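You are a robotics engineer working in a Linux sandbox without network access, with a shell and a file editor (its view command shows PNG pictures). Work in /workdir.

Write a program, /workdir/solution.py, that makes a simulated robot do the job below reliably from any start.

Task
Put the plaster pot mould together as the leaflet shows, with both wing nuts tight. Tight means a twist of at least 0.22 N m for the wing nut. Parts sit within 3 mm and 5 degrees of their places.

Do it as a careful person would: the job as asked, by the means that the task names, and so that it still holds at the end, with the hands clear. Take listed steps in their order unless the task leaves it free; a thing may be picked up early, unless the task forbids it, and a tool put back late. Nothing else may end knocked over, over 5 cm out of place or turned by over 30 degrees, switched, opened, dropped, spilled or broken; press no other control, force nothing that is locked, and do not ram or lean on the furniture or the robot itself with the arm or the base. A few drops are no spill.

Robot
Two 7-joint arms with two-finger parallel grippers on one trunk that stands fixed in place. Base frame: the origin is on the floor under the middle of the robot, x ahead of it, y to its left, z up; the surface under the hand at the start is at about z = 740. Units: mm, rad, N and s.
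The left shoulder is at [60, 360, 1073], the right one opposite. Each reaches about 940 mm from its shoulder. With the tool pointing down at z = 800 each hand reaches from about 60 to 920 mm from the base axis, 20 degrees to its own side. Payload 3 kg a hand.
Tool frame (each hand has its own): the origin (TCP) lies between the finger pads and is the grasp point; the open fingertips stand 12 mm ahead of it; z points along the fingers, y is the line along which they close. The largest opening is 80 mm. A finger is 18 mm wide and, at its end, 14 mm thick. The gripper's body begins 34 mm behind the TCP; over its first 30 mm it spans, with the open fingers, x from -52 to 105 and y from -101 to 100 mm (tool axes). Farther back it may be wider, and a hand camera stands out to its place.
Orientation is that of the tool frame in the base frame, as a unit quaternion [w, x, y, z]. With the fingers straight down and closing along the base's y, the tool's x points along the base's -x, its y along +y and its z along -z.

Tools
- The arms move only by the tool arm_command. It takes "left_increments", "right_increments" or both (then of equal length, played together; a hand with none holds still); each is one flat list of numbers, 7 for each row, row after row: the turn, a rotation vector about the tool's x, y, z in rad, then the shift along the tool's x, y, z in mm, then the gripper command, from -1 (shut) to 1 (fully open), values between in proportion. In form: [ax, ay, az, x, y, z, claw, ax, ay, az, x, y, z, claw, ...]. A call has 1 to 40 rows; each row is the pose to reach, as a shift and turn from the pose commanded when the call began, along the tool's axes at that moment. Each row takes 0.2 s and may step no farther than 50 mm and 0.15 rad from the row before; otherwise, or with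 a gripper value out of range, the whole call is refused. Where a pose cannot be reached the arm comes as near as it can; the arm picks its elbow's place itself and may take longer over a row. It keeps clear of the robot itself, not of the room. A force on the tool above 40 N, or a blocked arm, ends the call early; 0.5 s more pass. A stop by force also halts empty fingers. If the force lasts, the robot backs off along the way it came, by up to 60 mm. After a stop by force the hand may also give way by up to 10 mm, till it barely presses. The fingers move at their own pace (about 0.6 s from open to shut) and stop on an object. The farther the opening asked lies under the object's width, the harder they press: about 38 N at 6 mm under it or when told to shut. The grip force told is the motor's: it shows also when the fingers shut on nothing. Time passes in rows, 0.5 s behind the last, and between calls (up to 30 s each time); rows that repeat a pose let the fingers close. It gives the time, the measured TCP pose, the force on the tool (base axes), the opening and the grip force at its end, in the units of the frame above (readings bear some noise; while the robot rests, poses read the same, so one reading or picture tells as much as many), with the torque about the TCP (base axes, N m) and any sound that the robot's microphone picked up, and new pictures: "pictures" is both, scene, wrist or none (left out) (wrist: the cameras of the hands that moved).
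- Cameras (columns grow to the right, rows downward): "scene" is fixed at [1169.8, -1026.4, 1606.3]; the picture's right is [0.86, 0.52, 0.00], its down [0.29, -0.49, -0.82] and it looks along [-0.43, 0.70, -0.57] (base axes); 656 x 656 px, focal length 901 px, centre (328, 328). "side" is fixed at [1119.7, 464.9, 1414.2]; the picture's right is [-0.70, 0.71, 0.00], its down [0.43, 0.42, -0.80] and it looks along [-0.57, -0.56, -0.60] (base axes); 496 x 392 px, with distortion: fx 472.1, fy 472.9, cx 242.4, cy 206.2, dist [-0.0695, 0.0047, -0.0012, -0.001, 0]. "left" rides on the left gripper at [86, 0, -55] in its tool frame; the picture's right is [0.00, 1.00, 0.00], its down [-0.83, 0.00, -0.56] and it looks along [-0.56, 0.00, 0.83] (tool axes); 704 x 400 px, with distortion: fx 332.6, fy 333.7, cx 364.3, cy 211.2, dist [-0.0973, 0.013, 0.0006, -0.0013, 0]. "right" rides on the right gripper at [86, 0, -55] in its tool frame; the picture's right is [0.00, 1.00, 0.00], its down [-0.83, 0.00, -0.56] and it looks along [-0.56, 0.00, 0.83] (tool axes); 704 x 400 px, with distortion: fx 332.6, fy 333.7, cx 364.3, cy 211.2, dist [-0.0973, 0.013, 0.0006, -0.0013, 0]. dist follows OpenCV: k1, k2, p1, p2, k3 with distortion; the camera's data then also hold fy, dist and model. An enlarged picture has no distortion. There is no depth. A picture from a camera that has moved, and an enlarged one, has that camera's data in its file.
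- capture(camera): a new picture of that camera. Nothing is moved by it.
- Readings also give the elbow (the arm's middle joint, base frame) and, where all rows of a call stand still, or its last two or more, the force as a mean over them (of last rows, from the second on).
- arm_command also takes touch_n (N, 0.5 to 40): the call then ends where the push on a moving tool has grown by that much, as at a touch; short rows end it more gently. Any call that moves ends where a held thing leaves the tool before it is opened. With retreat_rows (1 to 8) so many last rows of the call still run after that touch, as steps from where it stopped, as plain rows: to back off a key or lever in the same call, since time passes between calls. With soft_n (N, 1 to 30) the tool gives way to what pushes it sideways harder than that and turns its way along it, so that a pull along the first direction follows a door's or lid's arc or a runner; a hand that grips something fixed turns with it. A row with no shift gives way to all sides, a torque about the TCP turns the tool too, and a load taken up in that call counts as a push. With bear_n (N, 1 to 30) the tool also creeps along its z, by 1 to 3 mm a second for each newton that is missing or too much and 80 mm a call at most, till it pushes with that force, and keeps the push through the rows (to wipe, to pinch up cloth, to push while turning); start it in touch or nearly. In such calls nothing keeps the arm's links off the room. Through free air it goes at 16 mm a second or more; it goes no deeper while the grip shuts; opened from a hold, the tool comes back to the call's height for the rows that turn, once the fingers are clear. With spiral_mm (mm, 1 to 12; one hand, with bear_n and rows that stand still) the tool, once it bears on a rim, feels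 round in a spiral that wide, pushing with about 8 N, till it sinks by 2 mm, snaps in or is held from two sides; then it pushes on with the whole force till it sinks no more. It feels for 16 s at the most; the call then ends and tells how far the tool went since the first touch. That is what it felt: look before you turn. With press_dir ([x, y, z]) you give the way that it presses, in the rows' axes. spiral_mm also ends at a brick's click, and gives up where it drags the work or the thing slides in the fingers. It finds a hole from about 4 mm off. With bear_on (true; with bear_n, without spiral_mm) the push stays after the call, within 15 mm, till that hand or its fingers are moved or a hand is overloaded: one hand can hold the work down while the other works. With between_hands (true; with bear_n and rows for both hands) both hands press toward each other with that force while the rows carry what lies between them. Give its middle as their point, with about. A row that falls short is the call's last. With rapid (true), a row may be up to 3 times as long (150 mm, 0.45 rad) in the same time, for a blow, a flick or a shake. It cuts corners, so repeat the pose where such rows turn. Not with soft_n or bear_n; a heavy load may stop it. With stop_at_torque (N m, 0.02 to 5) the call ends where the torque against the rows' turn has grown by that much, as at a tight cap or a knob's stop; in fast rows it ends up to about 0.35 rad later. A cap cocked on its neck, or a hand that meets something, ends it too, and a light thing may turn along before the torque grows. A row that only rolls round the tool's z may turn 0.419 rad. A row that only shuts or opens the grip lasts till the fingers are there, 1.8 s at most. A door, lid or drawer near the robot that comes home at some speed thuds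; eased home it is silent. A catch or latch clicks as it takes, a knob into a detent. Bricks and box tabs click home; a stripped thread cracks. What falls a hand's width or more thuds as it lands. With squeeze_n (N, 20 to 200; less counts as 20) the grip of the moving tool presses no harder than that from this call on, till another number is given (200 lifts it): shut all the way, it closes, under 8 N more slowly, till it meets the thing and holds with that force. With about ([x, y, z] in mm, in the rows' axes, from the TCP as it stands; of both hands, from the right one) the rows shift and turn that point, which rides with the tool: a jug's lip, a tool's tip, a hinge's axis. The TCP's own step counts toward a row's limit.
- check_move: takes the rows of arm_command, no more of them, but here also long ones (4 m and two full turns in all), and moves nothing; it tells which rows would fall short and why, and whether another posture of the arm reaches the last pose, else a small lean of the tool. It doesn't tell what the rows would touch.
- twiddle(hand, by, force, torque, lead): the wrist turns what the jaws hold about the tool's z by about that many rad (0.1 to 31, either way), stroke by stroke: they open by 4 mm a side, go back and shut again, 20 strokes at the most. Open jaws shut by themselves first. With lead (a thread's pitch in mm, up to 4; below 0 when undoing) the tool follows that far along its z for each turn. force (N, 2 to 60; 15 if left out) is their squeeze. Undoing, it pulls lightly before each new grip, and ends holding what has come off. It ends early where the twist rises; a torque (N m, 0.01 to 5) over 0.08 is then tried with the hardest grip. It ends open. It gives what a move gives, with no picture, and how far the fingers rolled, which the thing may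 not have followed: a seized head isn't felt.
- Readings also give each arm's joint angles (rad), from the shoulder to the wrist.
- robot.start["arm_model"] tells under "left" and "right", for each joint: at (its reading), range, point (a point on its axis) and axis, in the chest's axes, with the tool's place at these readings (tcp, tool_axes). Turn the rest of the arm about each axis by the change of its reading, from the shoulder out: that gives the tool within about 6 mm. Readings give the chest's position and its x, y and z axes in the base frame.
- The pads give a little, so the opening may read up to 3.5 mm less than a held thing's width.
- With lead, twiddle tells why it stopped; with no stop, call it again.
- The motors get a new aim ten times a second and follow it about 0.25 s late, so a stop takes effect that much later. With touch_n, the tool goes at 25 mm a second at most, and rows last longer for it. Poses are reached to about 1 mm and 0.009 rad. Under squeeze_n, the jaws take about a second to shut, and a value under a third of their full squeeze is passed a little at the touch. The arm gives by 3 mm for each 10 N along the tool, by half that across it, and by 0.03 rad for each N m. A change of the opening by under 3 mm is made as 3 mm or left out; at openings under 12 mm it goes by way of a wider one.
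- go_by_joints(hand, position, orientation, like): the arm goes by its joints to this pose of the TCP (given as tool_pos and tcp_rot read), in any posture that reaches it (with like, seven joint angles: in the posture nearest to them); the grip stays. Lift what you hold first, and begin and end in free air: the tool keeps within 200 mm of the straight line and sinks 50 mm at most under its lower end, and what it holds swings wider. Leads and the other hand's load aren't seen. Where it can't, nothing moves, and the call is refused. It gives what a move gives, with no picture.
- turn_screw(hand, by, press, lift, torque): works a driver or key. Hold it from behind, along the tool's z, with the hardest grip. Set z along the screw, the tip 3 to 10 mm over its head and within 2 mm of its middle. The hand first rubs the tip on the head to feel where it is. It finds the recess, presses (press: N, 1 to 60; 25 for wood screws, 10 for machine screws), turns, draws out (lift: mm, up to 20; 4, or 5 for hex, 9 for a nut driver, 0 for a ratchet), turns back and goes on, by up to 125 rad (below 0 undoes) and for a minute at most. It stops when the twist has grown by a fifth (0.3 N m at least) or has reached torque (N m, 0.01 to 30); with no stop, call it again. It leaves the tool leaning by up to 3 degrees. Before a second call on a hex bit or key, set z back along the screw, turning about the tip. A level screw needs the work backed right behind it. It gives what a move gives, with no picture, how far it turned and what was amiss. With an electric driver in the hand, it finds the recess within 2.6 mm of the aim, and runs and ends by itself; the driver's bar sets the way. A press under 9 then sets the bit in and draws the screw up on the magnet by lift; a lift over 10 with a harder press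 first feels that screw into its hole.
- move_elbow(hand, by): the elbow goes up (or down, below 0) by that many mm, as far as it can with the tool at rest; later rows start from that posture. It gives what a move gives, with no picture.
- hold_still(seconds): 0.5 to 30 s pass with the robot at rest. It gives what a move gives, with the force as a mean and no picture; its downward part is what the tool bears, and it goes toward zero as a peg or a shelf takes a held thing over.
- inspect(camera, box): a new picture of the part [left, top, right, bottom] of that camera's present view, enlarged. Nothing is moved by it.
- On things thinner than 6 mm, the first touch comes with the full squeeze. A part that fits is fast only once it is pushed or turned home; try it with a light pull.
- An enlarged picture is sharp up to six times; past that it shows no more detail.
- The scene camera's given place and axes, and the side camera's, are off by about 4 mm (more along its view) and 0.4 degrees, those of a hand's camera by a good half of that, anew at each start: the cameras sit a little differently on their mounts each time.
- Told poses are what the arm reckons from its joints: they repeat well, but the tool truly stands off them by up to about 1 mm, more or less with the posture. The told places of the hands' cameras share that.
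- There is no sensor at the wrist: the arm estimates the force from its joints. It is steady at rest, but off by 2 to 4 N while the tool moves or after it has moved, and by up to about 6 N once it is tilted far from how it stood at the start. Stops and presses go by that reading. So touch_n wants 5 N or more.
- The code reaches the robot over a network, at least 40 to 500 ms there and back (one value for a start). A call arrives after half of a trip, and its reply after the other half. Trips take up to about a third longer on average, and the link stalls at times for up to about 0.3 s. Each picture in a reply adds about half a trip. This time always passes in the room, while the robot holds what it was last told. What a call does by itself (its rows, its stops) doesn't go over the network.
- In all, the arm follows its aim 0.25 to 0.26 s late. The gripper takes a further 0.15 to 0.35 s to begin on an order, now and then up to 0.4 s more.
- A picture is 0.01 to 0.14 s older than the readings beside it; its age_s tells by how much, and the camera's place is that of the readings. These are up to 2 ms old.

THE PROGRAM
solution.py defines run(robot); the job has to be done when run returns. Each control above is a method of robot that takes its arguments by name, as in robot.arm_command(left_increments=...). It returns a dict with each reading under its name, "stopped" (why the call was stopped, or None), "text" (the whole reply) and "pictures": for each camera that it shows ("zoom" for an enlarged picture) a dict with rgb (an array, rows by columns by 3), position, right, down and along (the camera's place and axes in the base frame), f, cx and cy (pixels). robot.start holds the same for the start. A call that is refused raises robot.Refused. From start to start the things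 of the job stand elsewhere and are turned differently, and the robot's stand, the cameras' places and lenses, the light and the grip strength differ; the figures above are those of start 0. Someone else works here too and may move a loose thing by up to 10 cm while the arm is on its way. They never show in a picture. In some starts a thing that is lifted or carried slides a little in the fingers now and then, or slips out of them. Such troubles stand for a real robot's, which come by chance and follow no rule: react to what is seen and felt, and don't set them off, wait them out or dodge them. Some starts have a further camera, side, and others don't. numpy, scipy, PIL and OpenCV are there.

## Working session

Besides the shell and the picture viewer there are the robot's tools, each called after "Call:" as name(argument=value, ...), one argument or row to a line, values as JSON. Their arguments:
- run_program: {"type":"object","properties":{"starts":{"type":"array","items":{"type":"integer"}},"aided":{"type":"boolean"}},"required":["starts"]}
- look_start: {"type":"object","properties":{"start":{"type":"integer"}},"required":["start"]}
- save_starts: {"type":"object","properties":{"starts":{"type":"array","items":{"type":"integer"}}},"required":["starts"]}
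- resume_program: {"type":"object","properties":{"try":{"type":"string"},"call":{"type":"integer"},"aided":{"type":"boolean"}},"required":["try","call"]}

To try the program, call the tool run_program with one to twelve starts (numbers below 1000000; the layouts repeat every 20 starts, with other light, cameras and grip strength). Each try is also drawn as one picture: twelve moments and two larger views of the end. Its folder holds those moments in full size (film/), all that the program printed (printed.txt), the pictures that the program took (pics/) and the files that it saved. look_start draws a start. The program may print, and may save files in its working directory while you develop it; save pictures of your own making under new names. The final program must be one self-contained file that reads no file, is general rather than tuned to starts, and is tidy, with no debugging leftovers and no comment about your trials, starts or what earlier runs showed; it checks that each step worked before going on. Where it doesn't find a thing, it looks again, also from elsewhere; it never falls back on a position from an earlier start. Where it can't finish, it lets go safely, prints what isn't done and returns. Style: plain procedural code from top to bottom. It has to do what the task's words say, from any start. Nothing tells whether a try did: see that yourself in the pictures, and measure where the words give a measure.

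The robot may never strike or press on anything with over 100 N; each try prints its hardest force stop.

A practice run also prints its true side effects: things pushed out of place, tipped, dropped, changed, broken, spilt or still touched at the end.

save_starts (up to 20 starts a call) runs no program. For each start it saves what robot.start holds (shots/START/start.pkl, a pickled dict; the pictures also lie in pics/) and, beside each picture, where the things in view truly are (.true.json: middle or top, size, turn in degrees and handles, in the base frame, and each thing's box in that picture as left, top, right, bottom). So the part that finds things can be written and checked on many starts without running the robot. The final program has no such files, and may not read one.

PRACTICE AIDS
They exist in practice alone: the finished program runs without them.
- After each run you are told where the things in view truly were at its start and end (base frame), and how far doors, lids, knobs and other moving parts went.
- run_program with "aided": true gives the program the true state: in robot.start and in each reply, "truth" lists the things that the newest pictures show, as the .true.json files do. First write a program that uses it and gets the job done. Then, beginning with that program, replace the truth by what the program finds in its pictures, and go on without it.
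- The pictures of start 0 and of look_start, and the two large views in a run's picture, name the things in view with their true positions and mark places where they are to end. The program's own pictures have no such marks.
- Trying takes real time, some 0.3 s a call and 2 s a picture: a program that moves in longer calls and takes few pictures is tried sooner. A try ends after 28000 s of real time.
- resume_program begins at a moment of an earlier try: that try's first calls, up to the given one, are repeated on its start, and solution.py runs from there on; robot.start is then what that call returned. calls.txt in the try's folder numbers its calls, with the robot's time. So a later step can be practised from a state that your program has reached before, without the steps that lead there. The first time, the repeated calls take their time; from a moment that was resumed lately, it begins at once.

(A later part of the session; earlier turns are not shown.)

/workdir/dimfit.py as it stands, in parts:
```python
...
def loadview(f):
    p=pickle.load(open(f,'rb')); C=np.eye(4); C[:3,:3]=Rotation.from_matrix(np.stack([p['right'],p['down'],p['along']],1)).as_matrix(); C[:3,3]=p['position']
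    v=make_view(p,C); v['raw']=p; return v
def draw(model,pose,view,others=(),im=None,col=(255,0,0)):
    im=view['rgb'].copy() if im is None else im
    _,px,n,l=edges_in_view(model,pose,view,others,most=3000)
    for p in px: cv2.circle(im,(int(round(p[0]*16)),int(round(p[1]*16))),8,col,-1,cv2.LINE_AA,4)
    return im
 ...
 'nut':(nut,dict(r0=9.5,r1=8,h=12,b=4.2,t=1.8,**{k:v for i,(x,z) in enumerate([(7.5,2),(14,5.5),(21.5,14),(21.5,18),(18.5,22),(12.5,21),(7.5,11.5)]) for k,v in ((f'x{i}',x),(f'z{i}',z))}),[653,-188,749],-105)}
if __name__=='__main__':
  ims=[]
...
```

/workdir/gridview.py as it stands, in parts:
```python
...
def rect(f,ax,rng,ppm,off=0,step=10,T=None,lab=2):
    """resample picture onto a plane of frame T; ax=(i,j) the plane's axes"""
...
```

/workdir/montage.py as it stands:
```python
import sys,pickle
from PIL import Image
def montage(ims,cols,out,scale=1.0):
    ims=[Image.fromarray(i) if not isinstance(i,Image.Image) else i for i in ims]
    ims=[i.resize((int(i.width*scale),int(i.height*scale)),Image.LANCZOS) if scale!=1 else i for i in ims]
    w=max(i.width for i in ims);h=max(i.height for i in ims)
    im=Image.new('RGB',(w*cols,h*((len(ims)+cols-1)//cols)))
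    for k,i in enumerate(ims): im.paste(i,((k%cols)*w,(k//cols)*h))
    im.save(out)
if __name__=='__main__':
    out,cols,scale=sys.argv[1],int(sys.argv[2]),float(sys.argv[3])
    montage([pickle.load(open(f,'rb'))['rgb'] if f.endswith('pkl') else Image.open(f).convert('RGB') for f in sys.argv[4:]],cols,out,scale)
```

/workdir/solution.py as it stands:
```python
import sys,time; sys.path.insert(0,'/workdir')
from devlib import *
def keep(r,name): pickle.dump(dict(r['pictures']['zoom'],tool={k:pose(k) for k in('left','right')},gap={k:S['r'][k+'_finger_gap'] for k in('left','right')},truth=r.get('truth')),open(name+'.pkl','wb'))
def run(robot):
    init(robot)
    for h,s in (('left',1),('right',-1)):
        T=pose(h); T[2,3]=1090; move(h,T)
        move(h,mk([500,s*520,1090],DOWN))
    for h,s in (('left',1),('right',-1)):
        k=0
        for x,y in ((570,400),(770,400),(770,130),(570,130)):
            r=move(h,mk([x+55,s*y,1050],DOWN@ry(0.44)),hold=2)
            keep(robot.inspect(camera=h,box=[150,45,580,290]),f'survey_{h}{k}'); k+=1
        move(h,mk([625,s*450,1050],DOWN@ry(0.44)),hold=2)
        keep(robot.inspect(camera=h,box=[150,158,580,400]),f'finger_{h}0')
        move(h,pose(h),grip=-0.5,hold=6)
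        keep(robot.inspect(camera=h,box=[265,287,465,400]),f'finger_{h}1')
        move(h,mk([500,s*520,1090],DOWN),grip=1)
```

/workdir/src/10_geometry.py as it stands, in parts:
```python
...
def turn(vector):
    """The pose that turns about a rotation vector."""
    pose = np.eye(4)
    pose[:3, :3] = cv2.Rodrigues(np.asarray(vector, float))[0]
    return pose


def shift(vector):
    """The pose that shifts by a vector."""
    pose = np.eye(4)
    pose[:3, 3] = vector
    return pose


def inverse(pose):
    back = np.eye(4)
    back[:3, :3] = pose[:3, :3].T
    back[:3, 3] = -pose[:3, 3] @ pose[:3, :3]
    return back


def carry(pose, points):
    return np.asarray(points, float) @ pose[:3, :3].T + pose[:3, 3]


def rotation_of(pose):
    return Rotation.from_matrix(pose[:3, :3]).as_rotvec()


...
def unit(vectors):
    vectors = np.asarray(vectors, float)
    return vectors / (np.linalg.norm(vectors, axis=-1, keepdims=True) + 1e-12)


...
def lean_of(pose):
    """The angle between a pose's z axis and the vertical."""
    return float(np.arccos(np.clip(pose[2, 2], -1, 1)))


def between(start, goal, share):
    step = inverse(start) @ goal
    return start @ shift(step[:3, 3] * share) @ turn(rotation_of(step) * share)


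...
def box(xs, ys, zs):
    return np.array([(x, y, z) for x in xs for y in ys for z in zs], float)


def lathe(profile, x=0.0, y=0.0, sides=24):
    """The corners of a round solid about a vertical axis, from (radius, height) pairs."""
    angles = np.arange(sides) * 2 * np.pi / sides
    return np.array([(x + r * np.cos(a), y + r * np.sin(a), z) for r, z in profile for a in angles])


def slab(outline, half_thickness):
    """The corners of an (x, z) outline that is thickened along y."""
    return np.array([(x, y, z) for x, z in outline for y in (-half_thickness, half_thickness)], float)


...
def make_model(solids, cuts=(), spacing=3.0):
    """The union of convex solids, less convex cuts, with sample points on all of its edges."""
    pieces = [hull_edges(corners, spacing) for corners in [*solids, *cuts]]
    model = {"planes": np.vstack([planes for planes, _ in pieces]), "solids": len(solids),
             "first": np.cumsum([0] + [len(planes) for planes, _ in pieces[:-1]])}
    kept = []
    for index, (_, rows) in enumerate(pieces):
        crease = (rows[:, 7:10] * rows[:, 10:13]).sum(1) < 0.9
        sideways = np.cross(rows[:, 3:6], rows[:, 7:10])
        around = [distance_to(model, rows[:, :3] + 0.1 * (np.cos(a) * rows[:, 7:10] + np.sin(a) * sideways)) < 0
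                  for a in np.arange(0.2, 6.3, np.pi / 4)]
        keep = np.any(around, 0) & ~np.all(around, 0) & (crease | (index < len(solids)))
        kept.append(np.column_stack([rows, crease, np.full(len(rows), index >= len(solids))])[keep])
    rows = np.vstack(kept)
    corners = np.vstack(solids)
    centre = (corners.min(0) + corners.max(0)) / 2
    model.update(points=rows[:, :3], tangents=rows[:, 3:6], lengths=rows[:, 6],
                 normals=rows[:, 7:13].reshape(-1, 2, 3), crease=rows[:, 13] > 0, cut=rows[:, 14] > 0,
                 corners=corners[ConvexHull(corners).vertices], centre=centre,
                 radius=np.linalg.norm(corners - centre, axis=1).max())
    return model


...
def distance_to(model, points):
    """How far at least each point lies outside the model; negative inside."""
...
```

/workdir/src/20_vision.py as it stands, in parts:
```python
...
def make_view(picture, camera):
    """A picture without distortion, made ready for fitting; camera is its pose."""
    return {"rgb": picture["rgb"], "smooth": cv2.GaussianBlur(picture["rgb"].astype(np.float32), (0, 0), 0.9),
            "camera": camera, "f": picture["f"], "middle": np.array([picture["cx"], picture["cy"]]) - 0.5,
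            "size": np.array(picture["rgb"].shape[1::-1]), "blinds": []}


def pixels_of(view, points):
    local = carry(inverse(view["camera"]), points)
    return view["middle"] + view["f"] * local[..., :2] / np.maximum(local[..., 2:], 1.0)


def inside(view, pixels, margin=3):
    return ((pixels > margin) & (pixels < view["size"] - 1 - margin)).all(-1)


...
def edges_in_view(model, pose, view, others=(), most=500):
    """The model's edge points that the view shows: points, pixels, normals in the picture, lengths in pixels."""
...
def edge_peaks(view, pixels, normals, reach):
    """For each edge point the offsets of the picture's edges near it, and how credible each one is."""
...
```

View /workdir/tmp/a.png

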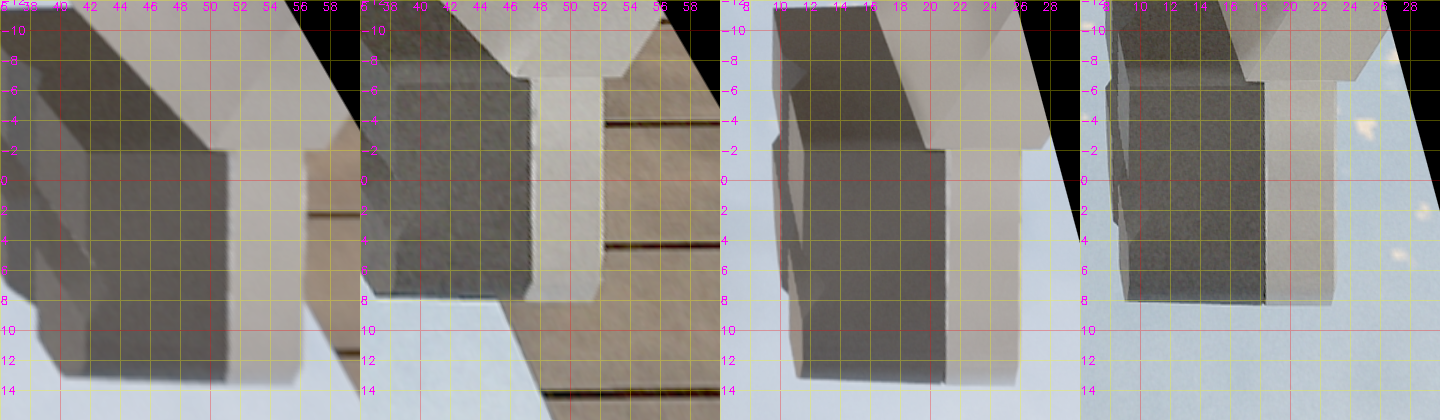

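```bash
cd /workdir; cat > padfit.py <<'EOF'
from dimfit import *
def wire(lines,spacing=0.7):
    m=make_model([box((0,1),(0,1),(900,901))])
    P=[];Tn=[];L=[]
    for a,b in lines:
        a,b=np.array(a,float),np.array(b,float); l=np.linalg.norm(b-a); n=12
        for i in range(n): P.append(a+(b-a)*(i+.5)/n); Tn.append(unit(b-a)); L.append(l/n)
    n=len(P); m.update(points=np.array(P),tangents=np.array(Tn),lengths=np.array(L),normals=np.zeros((n,2,3)),crease=np.ones(n,bool),cut=np.ones(n,bool),centre=np.zeros(3)); return m
def pads(p,g):
    L=[((8,1.5,p['f0']),(8,9,p['f1'])),((8,10,p['f2']),(8,13.5,p['f2'])),((-8.7,1,p['r0']),(-8.7,7,p['r1'])),((8.7,p['t'],-4),(8.7,p['t'],9)),((8.7,p['T'],-4),(8.7,p['T'],8)),
       ((8,p['u0'],-5),(-7,p['u1'],-5)),((8.7,8.7,p['m']),(8.7,15,p['m']))]
    return wire([[(x,k*(g/2+y),z) for x,y,z in l] for l in L for k in(-1,1)])
if __name__=='__main__':
    p=dict(f0=10.3,f1=10.6,f2=10.8,r0=-5,r1=-5,t=9.5,T=14.4,u0=8.2,u1=8.2,m=-5)
    V=[]
    C=np.eye(4); al=unit([-.5626,0,.8268]); C[:3,:3]=np.stack([Y,np.cross(al,Y),al],1); C[:3,3]=[85.3,0,-54]
    for s in range(10):
        for h in('left','right'):
            vs=[loadview(f'runs/006_start{s}/finger_{h}{i}.pkl') for i in(0,1)]
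            for v in vs: v['camera']=C; v['g']=v['raw']['gap'][h]
            V.append(vs)
    def models(p): return [[pads(p,80),pads(p,vs[1]['g'])] for vs in V]
    def sc(M,Ts,sg):
        tot=0
        for ms,Tt,vs in zip(M,Ts,V):
          for m,T,v in zip(ms,Tt,vs):
            _,px,n,l=edges_in_view(m,T,v,most=5000); o,cr=edge_peaks(v,px,n,int(sg*2.5)+1)
            tot+=np.minimum(l,10)@((cr*np.exp(-.5*(o/sg)**2)).max(1))
        return tot
    M=models(p); sp=(2,2,2,.004,.004,.004)
    Ts=[[max((fit(ms[0],shift([0,0,z]),[vs[0]],3,spread=sp,prior=np.eye(4)) for z in(-3,0,3)),key=lambda r:r[1])[0]]*2 for ms,vs in zip(M,V)]
    for d,sg in ((.5,4),(.25,3),(.25,2),(.1,1.5),(.1,1.5),(.05,1),(.05,1)):
        best=sc(M,Ts,sg)
        for k in p:
            for s in (d,-d):
                for rep in range(3):
                    q=dict(p); q[k]+=s; m2=models(q); v=sc(m2,Ts,sg)
                    if v>best: p,M,best=q,m2,v
                    else: break
        res=[[fit(m,T,[v],1,spread=sp,prior=np.eye(4)) for m,T,v in zip(ms,Tt,vs)] for ms,Tt,vs in zip(M,Ts,V)]
        Ts=[[rr[0][0]]*2 for rr in res]
    print({k:round(v,2) for k,v in p.items()})
    A=np.array([[r[0][:3,3] for r in rr] for rr in res]); print('mean',A.mean(0).round(2),'std',A.std(0).round(2),'diff',(A[:,0]-A[:,1]).mean(0).round(2),(A[:,0]-A[:,1]).std(0).round(2))
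    print(np.array([[r[1] for r in rr] for rr in res]).round(2).T)
    montage([draw(m,T,v) for m,T,v in zip(M[14],Ts[14],V[14])],2,'tmp/a.png')
EOF
time python3 padfit.py
```

```text
{'f0': 11.15, 'f1': 11.35, 'f2': 11.3, 'r0': -4.45, 'r1': -4.65, 't': 9.45, 'T': 14.3, 'u0': 7.95, 'u1': 8.0, 'm': -4.75}
mean [[-0.15 -0.33  0.01]
 [-0.69 -0.16  0.37]] std [[1.42 0.84 1.46]
 [1.93 0.99 1.69]] diff [ 0.53 -0.17 -0.36] [1.18 0.44 0.76]
[[0.83 0.88 0.87 0.48 0.83 0.85 0.85 0.52 0.85 0.54 0.85 0.85 0.88 0.86
  0.85 0.79 0.47 0.86 0.85 0.76]
 [0.85 0.86 0.88 0.28 0.83 0.8  0.82 0.85 0.82 0.86 0.82 0.83 0.83 0.8
  0.83 0.81 0.26 0.84 0.81 0.82]]
real	0m27.812s
user	0m26.996s
sys	0m0.294s
```

View /workdir/tmp/a.png

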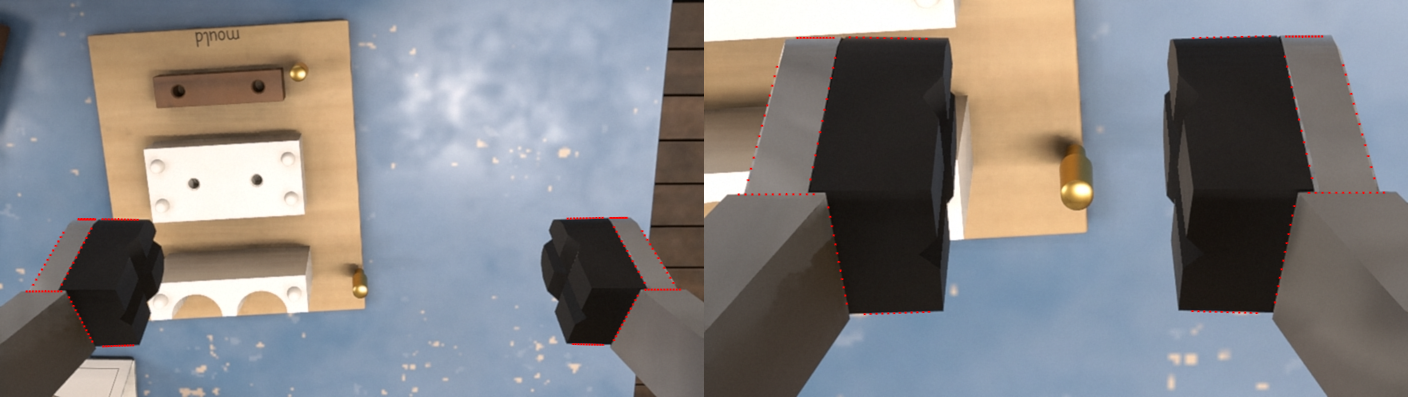

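```bash
cd /workdir
python3 - <<'EOF'
from dimfit import *
from gridview import rect
import json,glob
def T(c,y): return shift(c)@turn(Z*np.radians(y))
def pic(s,c): return pickle.load(open(f'shots/{s}/start.pkl','rb'))['pictures'][c]
ims=[rect(pic(0,'scene'),(1,2),(-130,130,-10,280),1.6,off=-210,T=T([344,-80,740],90),step=10,lab=5)[::-1],
rect(pic(4,'scene'),(1,2),(-130,130,-10,280),1.6,off=-210,T=T([924,-20,740],-92),step=10,lab=5)[::-1],
rect('runs/006_start3/survey_left1.pkl',(0,1),(-120,120,-130,130),1.8,T=T([662,287,763],-87),step=10,lab=5),
rect('runs/006_start3/survey_right1.pkl',(0,1),(-120,120,-130,130),1.8,T=T([647,-221,761],-91),step=10,lab=5)]
montage(ims,4,'tmp/a.png')
def truth(s):
    th={}
    for f in glob.glob(f'shots/{s}/pics/*.true.json'):
        for t in json.load(open(f))['things']: th[(t['name'],tuple(t['centre']))]=t
    return list(th.values())
rows={}
for s in range(10):
  for f in sorted(glob.glob(f'runs/006_start{s}/survey_*.pkl')):
    v=loadview(f); L=np.log(v['smooth']+4)
    blue=L[...,2]-L[...,0]>0.2
    ref=np.median(L[blue],0)
    rows.setdefault('ref',[]).append([ref[0]-ref[1],ref[2]-ref[1],ref[1]]*2)
    for t in truth(s):
        loc={'mould base':[(0,40,-36),(0,-40,-36)],'plaster foot piece':[(0,15,8),(0,-15,8)],'pouring plate':[(65,0,6),(-65,0,6)],'ware board':[(-60,-110,-2),(60,-110,-2)],'drain pin':[(0,0,5),(0,0,10)]}.get(t['name'])
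        if not loc or t['tilt']: continue
        px=pixels_of(v,carry(T(t['centre'],t['yaw']),loc))
        for p in px[inside(v,px)].astype(int):
            c=L[p[1],p[0]]; d=c-ref
            rows.setdefault(t['name'],[]).append([c[0]-c[1],c[2]-c[1],c[1],d[0]-d[1],d[2]-d[1],d[1]])
for k,r in rows.items(): print(k,len(r),'\n',np.percentile(r,[3,15,50,85,97],axis=0).round(2).T.tolist())
EOF
```

```text
ref 80 
 [[-0.26, -0.24, -0.2, -0.17, -0.15], [0.09, 0.13, 0.17, 0.22, 0.24], [4.74, 4.83, 4.95, 5.03, 5.11], [-0.26, -0.24, -0.2, -0.17, -0.15], [0.09, 0.13, 0.17, 0.22, 0.24], [4.74, 4.83, 4.95, 5.03, 5.11]]
pouring plate 33 
 [[-0.69, -0.55, -0.44, -0.37, -0.3], [-0.4, -0.38, -0.31, -0.21, -0.18], [4.83, 4.93, 5.03, 5.1, 5.12], [-0.45, -0.34, -0.24, -0.15, -0.12], [-0.55, -0.52, -0.46, -0.4, -0.38], [0.03, 0.06, 0.11, 0.15, 0.19]]
ware board 111 
 [[0.09, 0.11, 0.14, 0.17, 0.2], [-0.36, -0.31, -0.27, -0.22, -0.2], [4.58, 4.9, 5.11, 5.26, 5.31], [0.32, 0.34, 0.35, 0.36, 0.38], [-0.48, -0.46, -0.44, -0.42, -0.41], [-0.32, -0.08, 0.23, 0.31, 0.36]]
mould base 41 
 [[0.15, 0.19, 0.23, 0.27, 0.3], [-0.32, -0.3, -0.22, -0.17, -0.12], [4.4, 4.57, 4.74, 4.92, 4.96], [0.38, 0.39, 0.44, 0.46, 0.47], [-0.47, -0.45, -0.4, -0.35, -0.34], [-0.43, -0.31, -0.16, -0.06, -0.03]]
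plaster foot piece 71 
 [[-0.03, -0.03, 0.0, 0.02, 0.06], [-0.08, -0.07, -0.03, 0.0, 0.03], [5.25, 5.37, 5.5, 5.55, 5.56], [0.15, 0.18, 0.2, 0.22, 0.25], [-0.23, -0.22, -0.2, -0.17, -0.16], [0.36, 0.39, 0.47, 0.59, 0.62]]
drain pin 97 
 [[0.01, 0.06, 0.18, 0.24, 0.28], [-0.77, -0.72, -0.57, -0.3, -0.17], [4.35, 4.53, 4.94, 5.39, 5.48], [0.23, 0.27, 0.38, 0.44, 0.46], [-0.9, -0.86, -0.74, -0.48, -0.36], [-0.61, -0.42, -0.05, 0.47, 0.64]]
```

View /workdir/tmp/a.png

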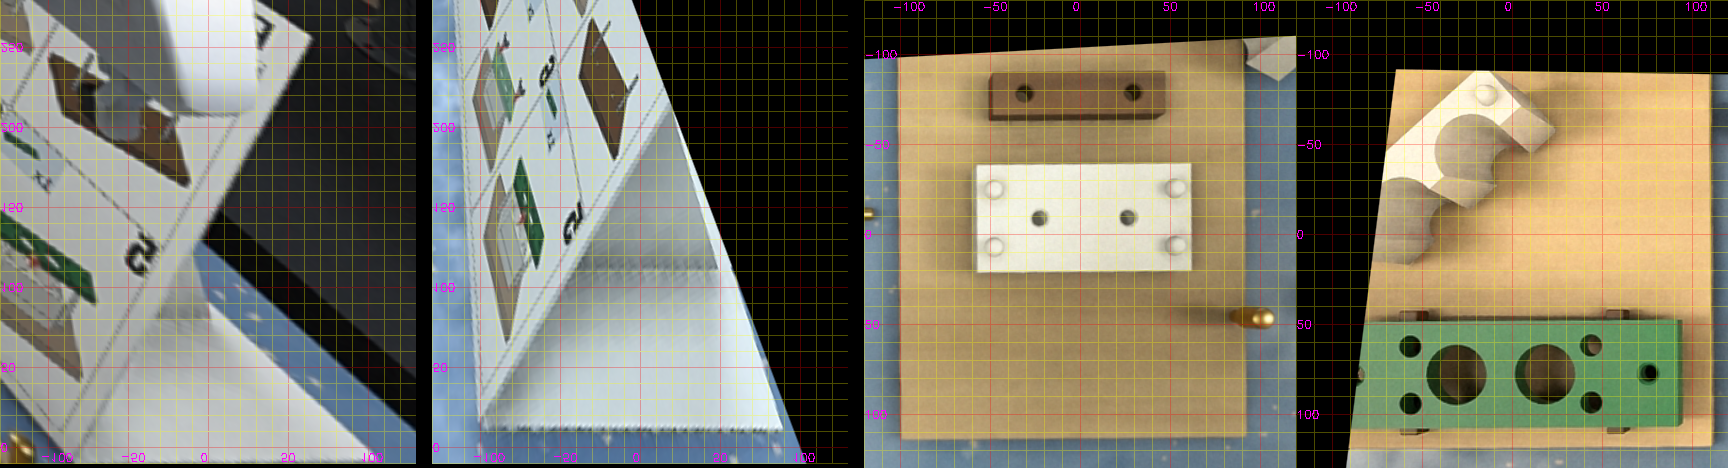

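```bash
cd /workdir
python3 - <<'EOF'
s=open('src/10_geometry.py').read()
s=s.replace('''    model.update(points=rows[:, :3],''','''    probes = rows[np.unique(np.floor(rows[:, :3] / max(spacing, 2.5)), axis=0, return_index=True)[1], :3]
    model.update(points=rows[:, :3],''').replace('''centre=centre,
''','''centre=centre, probes=probes,
                 low=corners.min(0), high=corners.max(0),
''')
s+='''

def clearance(model, pose, other, other_pose, enough=30.0):
    """The gap between two models, negative where they overlap; gaps over enough count as enough."""
    least = enough
    if np.linalg.norm(carry(pose, model["centre"]) - carry(other_pose, other["centre"])) \\
            < model["radius"] + other["radius"] + enough:
        relative = inverse(other_pose) @ pose
        for probing, probed, change in ((model, other, relative), (other, model, inverse(relative))):
            points = carry(change, probing["probes"])
            points = points[((points > probed["low"] - enough) & (points < probed["high"] + enough)).all(1)]
            if len(points):
                least = min(least, distance_to(probed, points).min())
    return least


def make_wire(lines):
    """A model that consists of straight edges alone, all of them taken as visible."""
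    model = make_model([box((0, 1), (0, 1), (900, 901))])
    lines = np.array(lines, float)
    spans = np.repeat(lines[:, 1] - lines[:, 0], 12, axis=0)
    shares = np.tile((np.arange(12) + 0.5) / 12, len(lines))[:, None]
    every = np.ones(len(spans), bool)
    model.update(points=np.repeat(lines[:, 0], 12, axis=0) + spans * shares, tangents=unit(spans),
                 lengths=np.linalg.norm(spans, axis=1) / 12, normals=np.zeros((len(spans), 2, 3)),
                 crease=every, cut=every, centre=np.zeros(3))
    return model
'''
open('src/10_geometry.py','w').write(s)
EOF
cat > src/15_models.py <<'EOF'


# ---------------------------------------------------------------- the things of the job

BOTH = (-1, 1)
BASE_TOP, FOOT_HEIGHT, SIDE_HEIGHT, PLATE_HEIGHT, BOARD_TOP = 18.0, 22.0, 46.0, 12.0, 9.0
STUD_X, STUD_TOP, CAVITY_X, PIN_NECK = 80.0, 108.0, 24.0, 11.5


def natch(x, y, z):
    return lathe([(5.65, z), (3.8, z + 5.5)], x, y, 16)


def half_cone(x):
    corners = lathe([(13.5, 0), (19, SIDE_HEIGHT)], x)
    return corners[corners[:, 1] > -1e-6]


WING = [(4.3, 1), (13.1, 5.6), (21.3, 14), (21, 19.8), (18.4, 22), (12, 20.8), (7.5, 12)]

# Each model stands upright on its origin, with its length along x. A side piece has its cavities toward -y.
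MODELS = {
    "base": make_model(
        [box((-109.6, 109.6), (-69.6, 69.6), (0, BASE_TOP - 0.3))]
        + [lathe([(3.9, 17), (3.9, STUD_TOP)], k * STUD_X, 0, 16) for k in BOTH]
        + [lathe([(8, 17), (8, 24)], k * STUD_X, 0, 6) for k in BOTH]
        + [lathe([(4.1, 17), (4.1, 25), (3.4, 26)], k * 46, 0, 16) for k in BOTH], spacing=3.0),
    "foot": make_model(
        [box((-58, 58), (-29, 29), (0, FOOT_HEIGHT))] + [natch(i * 49, k * 15.5, FOOT_HEIGHT) for i in BOTH for k in BOTH],
        [lathe(profile, k * CAVITY_X) for k in BOTH for profile in ([(4.3, 8), (4.3, 20.7)], [(4.3, 20.7), (5.5, 22)])]),
    "pin": make_model([lathe([(3.2, 0), (4, 1), (4, PIN_NECK)]), lathe([(6, PIN_NECK), (6, 29), (4.8, 30)])], spacing=1.0),
    "side": make_model([box((-58, 58), (0, 29), (0, SIDE_HEIGHT))] + [natch(k * 49, 15.5, SIDE_HEIGHT) for k in BOTH],
                       [half_cone(k * CAVITY_X) for k in BOTH]),
    "plate": make_model(
        [box((-96, 96), (-29, 29), (0, PLATE_HEIGHT))],
        [lathe([(16.5, 0), (16.5, 12)], k * CAVITY_X) for k in BOTH]
        + [lathe([(6, 0), (6, 12)], i * 49, k * 15.5, 16) for i in BOTH for k in BOTH]
        + [lathe(profile, k * STUD_X, 0, 16) for k in BOTH
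           for profile in ([(4.75, 0), (4.75, 10.5)], [(4.75, 10.5), (6.25, 12)])]),
    "nut": make_model([lathe([(9.5, 0), (8, 12)])] + [slab([(k * x, z) for x, z in WING], 1.8) for k in BOTH],
                      [lathe([(4.35, 0), (4.35, 12)])], spacing=1.0),
    "block board": make_model([box((-100, 100), (-120, 120), (0, BOARD_TOP)), box((-47, 47), (-87, -65), (8, 23))],
                              spacing=5.0),
    "rail board": make_model([box((-110, 110), (-120, 120), (0, BOARD_TOP))]
                             + [box((k * 55 - 6, k * 55 + 6), (40, 110), (8, 21)) for k in BOTH], spacing=5.0),
    "leaflet": make_model([np.array([(x, y, z) for x in (-210, 210) for y, z in ((-96.5, 0), (66, 265), (96.5, 0))])],
                          spacing=10.0),
}

# The hand in its tool frame, and the finger on the +y side when the jaws are shut.
HAND = make_model([
    box((-20, 20), (-103, 101), (-112, -34)), box((-52, -30), (-15, 15), (-82, -46)),
    slab([(75, -65), (96, -50), (110, -72), (89, -85)], 15), slab([(28, -90), (31, -100), (84, -79), (78, -69)], 6),
    lathe([(46, -112), (46, -295)], sides=12), box((-30, 30), (-103, 90), (-153, -112))], spacing=6.0)
FINGER = make_model([
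    slab([(k * x, z) for k in BOTH for x, z in ((8.8, -5), (8.8, 10), (6.8, 12.3))], 7.25) + [0, 7.25, 0],
    np.vstack([box((-9, 9), (8, 15), (-5,)), box((-10.5, 10.5), (17, 26), (-23,))]),
    box((-10.5, 10.5), (12, 26), (-34, -23))], spacing=2.5)

# The edges of the wide open fingers that show clearly in their own hand's camera.
OPEN_FINGER_EDGES = make_wire([[(x, k * (40 + y), z) for x, y, z in line] for k in BOTH for line in (
    ((8, 1.5, 11.15), (8, 9, 11.35)), ((8, 10, 11.3), (8, 13.5, 11.3)), ((-8.7, 1, -4.45), (-8.7, 7, -4.65)),
    ((8.7, 9.45, -4), (8.7, 9.45, 9)), ((8.7, 14.3, -4), (8.7, 14.3, 8)), ((8, 8, -5), (-7, 8, -5)),
    ((8.7, 8.7, -4.75), (8.7, 15, -4.75)))])


def fingers_at(tool, opening):
    return [(FINGER, tool @ side @ shift(Y * opening / 2)) for side in (np.eye(4), np.diag([-1.0, -1, 1, 1]))]
EOF
cat > src/30_robot.py <<'EOF'


# ---------------------------------------------------------------- the robot

HANDS = ("left", "right")
DOWN = np.diag([-1.0, 1, -1, 1])
cell = {}


def call(control, **arguments):
    """Runs one of the robot's controls and keeps its readings."""
    reply = getattr(cell["robot"], control)(**arguments)
    cell["readings"].update(reply)
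    return reply


def tool_pose(hand):
    w, x, y, z = cell["readings"][hand + "_tcp_rot"]
    pose = shift(cell["readings"][hand + "_tool_pos"])
    pose[:3, :3] = Rotation.from_quat([x, y, z, w]).as_matrix()
    return pose


def opening_of(hand):
    return cell["readings"][hand + "_finger_gap"]


def force_on(hand):
    return np.array(cell["readings"][hand + "_wrist_force"])


def rows_through(hand, poses):
    """The rows that lead from where the tool is through these poses, with the grip as it was last set."""
    back = inverse(tool_pose(hand))
    claw = float(np.clip(cell["opening"][hand] / 40 - 1, -1, 1))
    return [float(n) for pose in poses for n in (*rotation_of(back @ pose), *(back @ pose)[:3, 3], claw)]


def play(hand, poses, **options):
    """Takes the tool through the poses, one to a row. Gives the reason for a stop, if there was one."""
    for first in range(0, len(poses), 40):
        reply = call("arm_command", **{hand + "_increments": rows_through(hand, poses[first:first + 40])}, **options)
        if reply["stopped"]:
            return reply["stopped"]
    return None


def straight(start, goal, step=30.0, turn_step=0.12):
    """Poses on the straight way from start to goal, no farther apart than the steps."""
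    change = inverse(start) @ goal
    count = int(np.ceil(max(np.linalg.norm(change[:3, 3]) / step, np.linalg.norm(rotation_of(change)) / turn_step, 1e-3)))
    return [between(start, goal, (i + 1) / count) for i in range(count)]


def glide(hand, goal, step=30.0, rest=1, **options):
    return play(hand, straight(tool_pose(hand), goal, step) + [goal] * rest, **options)


def settle_at(hand, goal):
    """Goes to a pose close by and takes out what the arm is left off it."""
    for _ in range(3):
        glide(hand, goal, step=10)
        off = inverse(tool_pose(hand)) @ goal
        if np.linalg.norm(off[:3, 3]) < 0.3 and np.linalg.norm(rotation_of(off)) < 0.004:
            break


def set_opening(hand, opening, **options):
    cell["opening"][hand] = opening
    play(hand, [tool_pose(hand)] * 4, **options)


def take_view(hand, points, margin=4.0):
    """An enlarged picture from the hand's camera that shows these points; None if they are out of its sight."""
    lens = cell["robot"].start["pictures"][hand]
    height, width = lens["rgb"].shape[:2]
    tool = tool_pose(hand)
    camera = tool @ cell["mount"][hand]
    local = carry(inverse(camera), points)
    local = local[local[:, 2] > 15]
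    if not len(local):
        return None
    flat = np.clip(local[:, :2] / local[:, 2:], -1.3, 1.3)
    k1, k2 = lens.get("dist", (0, 0))[:2]
    square = (flat ** 2).sum(1, keepdims=True)
    pixels = [lens["cx"], lens["cy"]] + lens["f"] * flat * (1 + k1 * square + k2 * square ** 2)
    border = margin * lens["f"] / np.median(local[:, 2])
    low, high = np.maximum(pixels.min(0) - border, 0), np.minimum(pixels.max(0) + border, [width, height])
    if (high - low < 8).any():
        return None
    half = np.array([width, height]) / 2 * max(1 / 6, *((high - low) / [width, height]))
    middle = np.clip((low + high) / 2, half, [width, height] - half)
    reply = call("inspect", camera=hand, box=[float(n) for n in (*(middle - half), *(middle + half))])
    view = make_view(reply["pictures"]["zoom"], camera)
    view["blinds"] = fingers_at(tool, opening_of(hand))
    return view


def told_mount(hand):
    """The camera's pose in the tool frame as the robot tells it at the start."""
    lens = cell["robot"].start["pictures"][hand]
    camera = shift(lens["position"])
    camera[:3, :3] = Rotation.from_matrix(np.column_stack([lens["right"], lens["down"], lens["along"]])).as_matrix()
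    return inverse(tool_pose(hand)) @ camera


def calibrate_camera(hand):
    """Finds how the camera really sits on the hand from where it sees the open fingers."""
    tool = tool_pose(hand)
    views = [take_view(hand, carry(tool, box((-9, 9), (k * 40, k * 55), (-5, 12))), margin=6) for k in BOTH]
    for view in views:
        view["camera"], view["blinds"] = cell["mount"][hand], []
    spread = (2, 2, 2, 0.003, 0.003, 0.003)
    fits = [fit(OPEN_FINGER_EDGES, shift([x, y, z]), views, 2.0, spread=spread, prior=np.eye(4))
            for x in (-3, 0, 3) for y in (-1.5, 1.5) for z in (-3, 0, 3)]
    seen, quality = max(fits, key=lambda result: result[1])
    if quality > 0.5:
        cell["mount"][hand] = inverse(seen) @ cell["mount"][hand]
    return quality
EOF
cat > build.sh <<'EOF'
#!/bin/bash
# build.sh            -> full program;  build.sh exp.py -> library + experiment (later defs override)
cd /workdir; cat src/*.py "$@" > solution.py; python3 -c "import ast;ast.parse(open('solution.py').read())"
EOF
chmod +x build.sh
cat > exp_common.py <<'EOF'


import pickle,time
np.set_printoptions(precision=2,suppress=True,linewidth=150)
NAMES={'mould base':'base','plaster foot piece':'foot','drain pin':'pin','plaster side piece':'side','pouring plate':'plate','wing nut':'nut'}
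def xinit(robot):
    cell.update(robot=robot,readings=dict(robot.start),opening={h:80 for h in HANDS})
    cell['mount']={h:told_mount(h) for h in HANDS}; cell['truth0']=robot.start.get('truth')
def xtruth(kind):
    out=[]
    for t in cell['truth0']:
        if NAMES.get(t['name'])==kind:
            out.append(shift(t['centre'])@turn(Z*np.radians(t['yaw']))@shift(-MODELS[kind]['centre']))
    return out
def lookpose(hand,p,dist,R):
    c=R@cell['mount'][hand]; return shift(np.array(p)-c[:3,3]-c[:3,2]*dist)@R
def xsave(name,view,items=()):
    im=view['rgb'].copy()
    for m,T in items:
        for p in edges_in_view(m,T,view,[o for o in items if o[1] is not T],most=1500)[1]: cv2.circle(im,(int(round(p[0]*16)),int(round(p[1]*16))),8,(255,0,0),-1,cv2.LINE_AA,4)
    cv2.imwrite(name+'.png',im[...,::-1])
    pickle.dump({k:v for k,v in view.items() if k!='smooth'},open(name+'.pkl','wb'))
def xlook(hand,kind,T,name,reach=4,others=(),**kw):
    m=MODELS[kind]; v=take_view(hand,carry(T,m['corners']),margin=8)
    T2,q=fit(m,T,[v],reach,others,**kw); xsave(name,v,[(m,T2)]); print(name,'q %.2f'%q,T2[:3,3],'lean %.1f'%np.degrees(lean_of(T2)),'yaw %.1f'%np.degrees(np.arctan2(T2[1,0],T2[0,0]))); return T2
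def st(hand,msg=''):
    r=cell['readings']; print(msg,'p',np.array(r[hand+'_tool_pos']),'F',force_on(hand),'Tz',r[hand+'_wrist_torque'][2],'gap',opening_of(hand),'gf',r[hand+'_grip_force'],r['stopped'] or '', {k:v for k,v in r.items() if 'sound' in k or 'heard' in k})
EOF
cat > exp1.py <<'EOF'
def run(robot):
    xinit(robot); h='right'
    glide(h,shift([600,-200,1000])@DOWN@turn(Y*.44)); print('cal',calibrate_camera(h),cell['mount'][h][:3,3])
    B=xtruth('base')[0]; N=xtruth('nut')[0]
    sp=(5,5,5,.01,.01,.05)
    for k,R in enumerate((DOWN@turn(Y*.3),turn(Z*1.0)@DOWN,turn(Z*-0.6)@DOWN@turn(Y*.2))):
        glide(h,lookpose(h,carry(B,[0,0,40]),300,R),rest=2); B=xlook(h,'base',B,f'base{k}',spread=sp)
    yaw=np.arctan2(N[1,0],N[0,0])%np.pi
    if yaw>2: yaw-=np.pi
    G=turn(Z*yaw)@DOWN
    glide(h,shift(N[:3,3]+[0,0,150])@G); glide(h,shift(N[:3,3]+[0,0,60])@G,rest=2); N=xlook(h,'nut',N,'nut0',spread=(5,5,3,.02,.02,.1))
    set_opening(h,40); settle_at(h,shift(N[:3,3]+[0,0,30])@G); st(h,'above')
    glide(h,shift(N[:3,3]+[0,0,14])@G,step=5,touch_n=8); st(h,'down')
    set_opening(h,0); st(h,'shut'); I=inverse(tool_pose(h))@N
    glide(h,shift([0,0,130])@tool_pose(h),rest=2); N=xlook(h,'nut',tool_pose(h)@I,'nut1',reach=2); I=inverse(tool_pose(h))@N; print('in hand',I[:3,3],rotation_of(I@DOWN))
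    stud=min((carry(B,[k*80,0,108]) for k in BOTH),key=lambda p:p[0])
    G=turn(Z*2.2)@DOWN; off=(G@I)[:3,3]
    glide(h,shift(stud-off+[0,0,30])@G); settle_at(h,shift(stud-off+[0,0,8])@G)
    v=take_view(h,stud+box((-15,15),(-15,15),(-15,30)))
    N,q=fit(MODELS['nut'],tool_pose(h)@I,[v],1.5); B2,q2=fit(MODELS['base'],B,[v],2,[(MODELS['nut'],N)],spread=(1,1,1,.002,.002,.002)); xsave('hover',v,[(MODELS['nut'],N),(MODELS['base'],B2)])
    stud2=min((carry(B2,[k*80,0,108]) for k in BOTH),key=lambda p:p[0]); print('stud',stud,stud2,'nut',N[:3,3],q,q2)
    d=stud2-N[:3,3]; settle_at(h,shift([d[0],d[1],0])@tool_pose(h)); st(h,'aligned')
    glide(h,shift([0,0,-14])@tool_pose(h),step=2,touch_n=6); st(h,'touch')
    xsave('touch',take_view(h,stud+box((-15,15),(-15,15),(-15,30))))
    for s in range(6):
        T=tool_pose(h); play(h,[T@turn(Z*.25*(i+1)) for i in range(6)],bear_n=4); st(h,'turn a')
        T=tool_pose(h); play(h,[T@turn(Z*(np.pi-1.5)/6*(i+1)) for i in range(6)],bear_n=4); st(h,'turn b')
        xsave(f'turned{s}',take_view(h,stud+box((-15,15),(-15,15),(-15,30))))
        set_opening(h,56); T=tool_pose(h); play(h,[T@turn(-Z*np.pi/8*(i+1)) for i in range(8)]); set_opening(h,0); st(h,'regrip')
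    set_opening(h,56); glide(h,shift([0,0,60])@tool_pose(h),rest=2); xlook(h,'nut',N,'end',reach=6)
    print(cell['readings']['text'][-600:])
EOF
./build.sh exp_common.py exp1.py; time python3 solution.py
```

```text
real	0m1.525s
user	0m0.899s
sys	0m0.200s
```

Call:
run_program(
  starts=[5],
  aided=true,
)

```text
start 5: the program ran to its end; ended at 105 s after 69 calls; force stops 0; side effects: none; picture: runs/007_start5/film.png
truly, at the start (base frame, mm): mould base middle [650.0, 60.0, 794.0], turned -37.0 degrees; plaster foot piece middle [655.0, 300.0, 763.0], turned -90.0 degrees; drain pin middle [541.0, 337.0, 764.0], turned -172.0 degrees; plaster side piece middle [757.0, 290.0, 775.0], turned -100.0 degrees; drain pin middle [608.0, 390.0, 764.0], turned 58.0 degrees; plaster side piece middle [552.0, -301.0, 775.0], turned -117.0 degrees; pouring plate middle [734.0, -203.0, 767.0], turned -91.0 degrees; wing nut middle [653.0, -188.0, 760.0], turned -105.0 degrees; wing nut middle [708.0, -345.0, 751.0], turned 145.0 degrees; ware board middle [660.0, 300.0, 752.0], turned -90.0 degrees; ware board middle [659.0, -201.0, 750.0], turned -91.0 degrees
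truly, at the end (base frame, mm): mould base middle [649.0, 61.0, 794.0], turned -37.0 degrees; plaster foot piece middle [655.0, 300.0, 763.0], turned -90.0 degrees; drain pin middle [541.0, 337.0, 764.0], turned -172.0 degrees; plaster side piece middle [757.0, 290.0, 775.0], turned -100.0 degrees; drain pin middle [608.0, 390.0, 764.0], turned 58.0 degrees; plaster side piece middle [552.0, -301.0, 775.0], turned -117.0 degrees; pouring plate middle [734.0, -203.0, 767.0], turned -91.0 degrees; wing nut middle [586.0, 109.0, 855.0], turned -54.0 degrees; wing nut middle [708.0, -345.0, 751.0], turned 145.0 degrees; ware board middle [660.0, 300.0, 752.0], turned -90.0 degrees; ware board middle [659.0, -201.0, 750.0], turned -91.0 degrees; leaflet middle [928.0, 2.0, 873.0], turned -88.0 degrees
04   0.39 -56.59]
base0 q 0.79 [650.36  59.65 740.69] lean 0.3 yaw -37.5
base1 q 0.81 [650.2   59.27 740.51] lean 0.2 yaw -37.5
base2 q 0.78 [650.63  59.7  740.12] lean 0.3 yaw -37.7
nut0 q 0.68 [ 653.27 -189.44  748.69] lean 0.1 yaw -105.7
above p [ 653.2 -189.3  778.1] F [ 1.2 -0.9  0.3] Tz -0.09 gap 40.0 gf 0.0  {}
down p [ 653.5 -189.6  763.7] F [ 1.4 -0.2  0.3] Tz -0.03 gap 40.0 gf 0.1  {}
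shut p [ 653.4 -189.7  763.6] F [ 1.7  1.7 -1.1] Tz 0.07 gap 17.0 gf 34.4  {}
nut1 q 0.65 [ 653.01 -189.    878.64] lean 0.5 yaw -104.3
in hand [ 0.59 -0.05 14.96] [ 0.02 -0.01  3.13]
stud [587.43 108.08 848.42] [586.92 107.84 848.39] nut [586.63 107.73 856.  ] 0.6222883770640041 0.7524157479088904
aligned p [586.3 108.5 871.6] F [ 0.4  0.4 -1.2] Tz -0.17 gap 17.0 gf 33.6  {}
touch p [586.6 108.4 862. ] F [-0.4  1.1 -1. ] Tz 0.02 gap 17.0 gf 34.0 stopped in row 8 (right hand): the force on the tool changed by as much as was asked; the commanded pose now lies on the row's line, as far along as the tool got {}
turn a p [586.7 108.4 861.8] F [ 0.4 -2.3  3.8] Tz -0.16 gap 17.0 gf 33.5  {}
turn b p [586.8 108.3 861.6] F [-2.4 -1.4  3.7] Tz 0.01 gap 17.0 gf 33.9  {}
regrip p [586.8 108.2 859.2] F [ 0.2  0.3 -0.7] Tz 0.0 gap 17.4 gf 34.3  {}
turn a p [586.6 108.4 858.9] F [0.8 0.2 2.8] Tz 0.1 gap 17.4 gf 33.9  {}
turn b p [586.7 108.6 858.8] F [-1.3 -0.4  4.1] Tz -0.02 gap 17.4 gf 34.4  {}
regrip p [586.4 108.5 855.5] F [ 1.7  1.8 -1.2] Tz 0.03 gap 17.8 gf 33.7  {}
turn a p [586.8 108.6 855.2] F [-0.7 -0.7  2.6] Tz 0.05 gap 17.8 gf 33.9  {}
turn b p [586.7 108.2 855. ] F [-2.3  0.   5.4] Tz -0.25 gap 17.8 gf 33.9  {}
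regrip p [586.8 108.2 852.5] F [-0.9  0.3  0.8] Tz 0.04 gap 17.8 gf 34.3  {}
turn a p [586.6 108.2 852.2] F [-1.3 -0.5  3.5] Tz -0.12 gap 17.8 gf 34.1  {}
turn b p [586.7 108.5 852. ] F [-0.2 -2.3  3.5] Tz 0.1 gap 17.8 gf 34.1  {}
regrip p [586.8 108.3 849.8] F [ 0.3  0.7 -1.6] Tz -0.02 gap 17.4 gf 33.7  {}
turn a p [586.5 108.3 849.5] F [-1.2  0.5  1.5] Tz -0.13 gap 17.4 gf 34.2  {}
turn b p [586.7 109.  849.3] F [ 0.4 -1.4  3.9] Tz 0.01 gap 17.4 gf 33.8  {}
regrip p [586.8 108.2 846.6] F [ 0.4 -0.3 -1. ] Tz -0.03 gap 17.8 gf 34.6  {}
turn a p [586.4 108.5 846.3] F [-3.1 -1.4  7.5] Tz 0.0 gap 17.8 gf 33.9  {}
turn b p [586.5 109.  846. ] F [-1.7  0.7  1.4] Tz 0.01 gap 17.8 gf 33.8  {}
regrip p [586.8 107.9 843.8] F [ 0.1  2.1 -0.9] Tz -0.19 gap 17.8 gf 34.0  {}
end q 0.21 [578.56 119.62 837.37] lean 8.2 yaw -53.6
2.88 times; it has an f, cx and cy of its own
```

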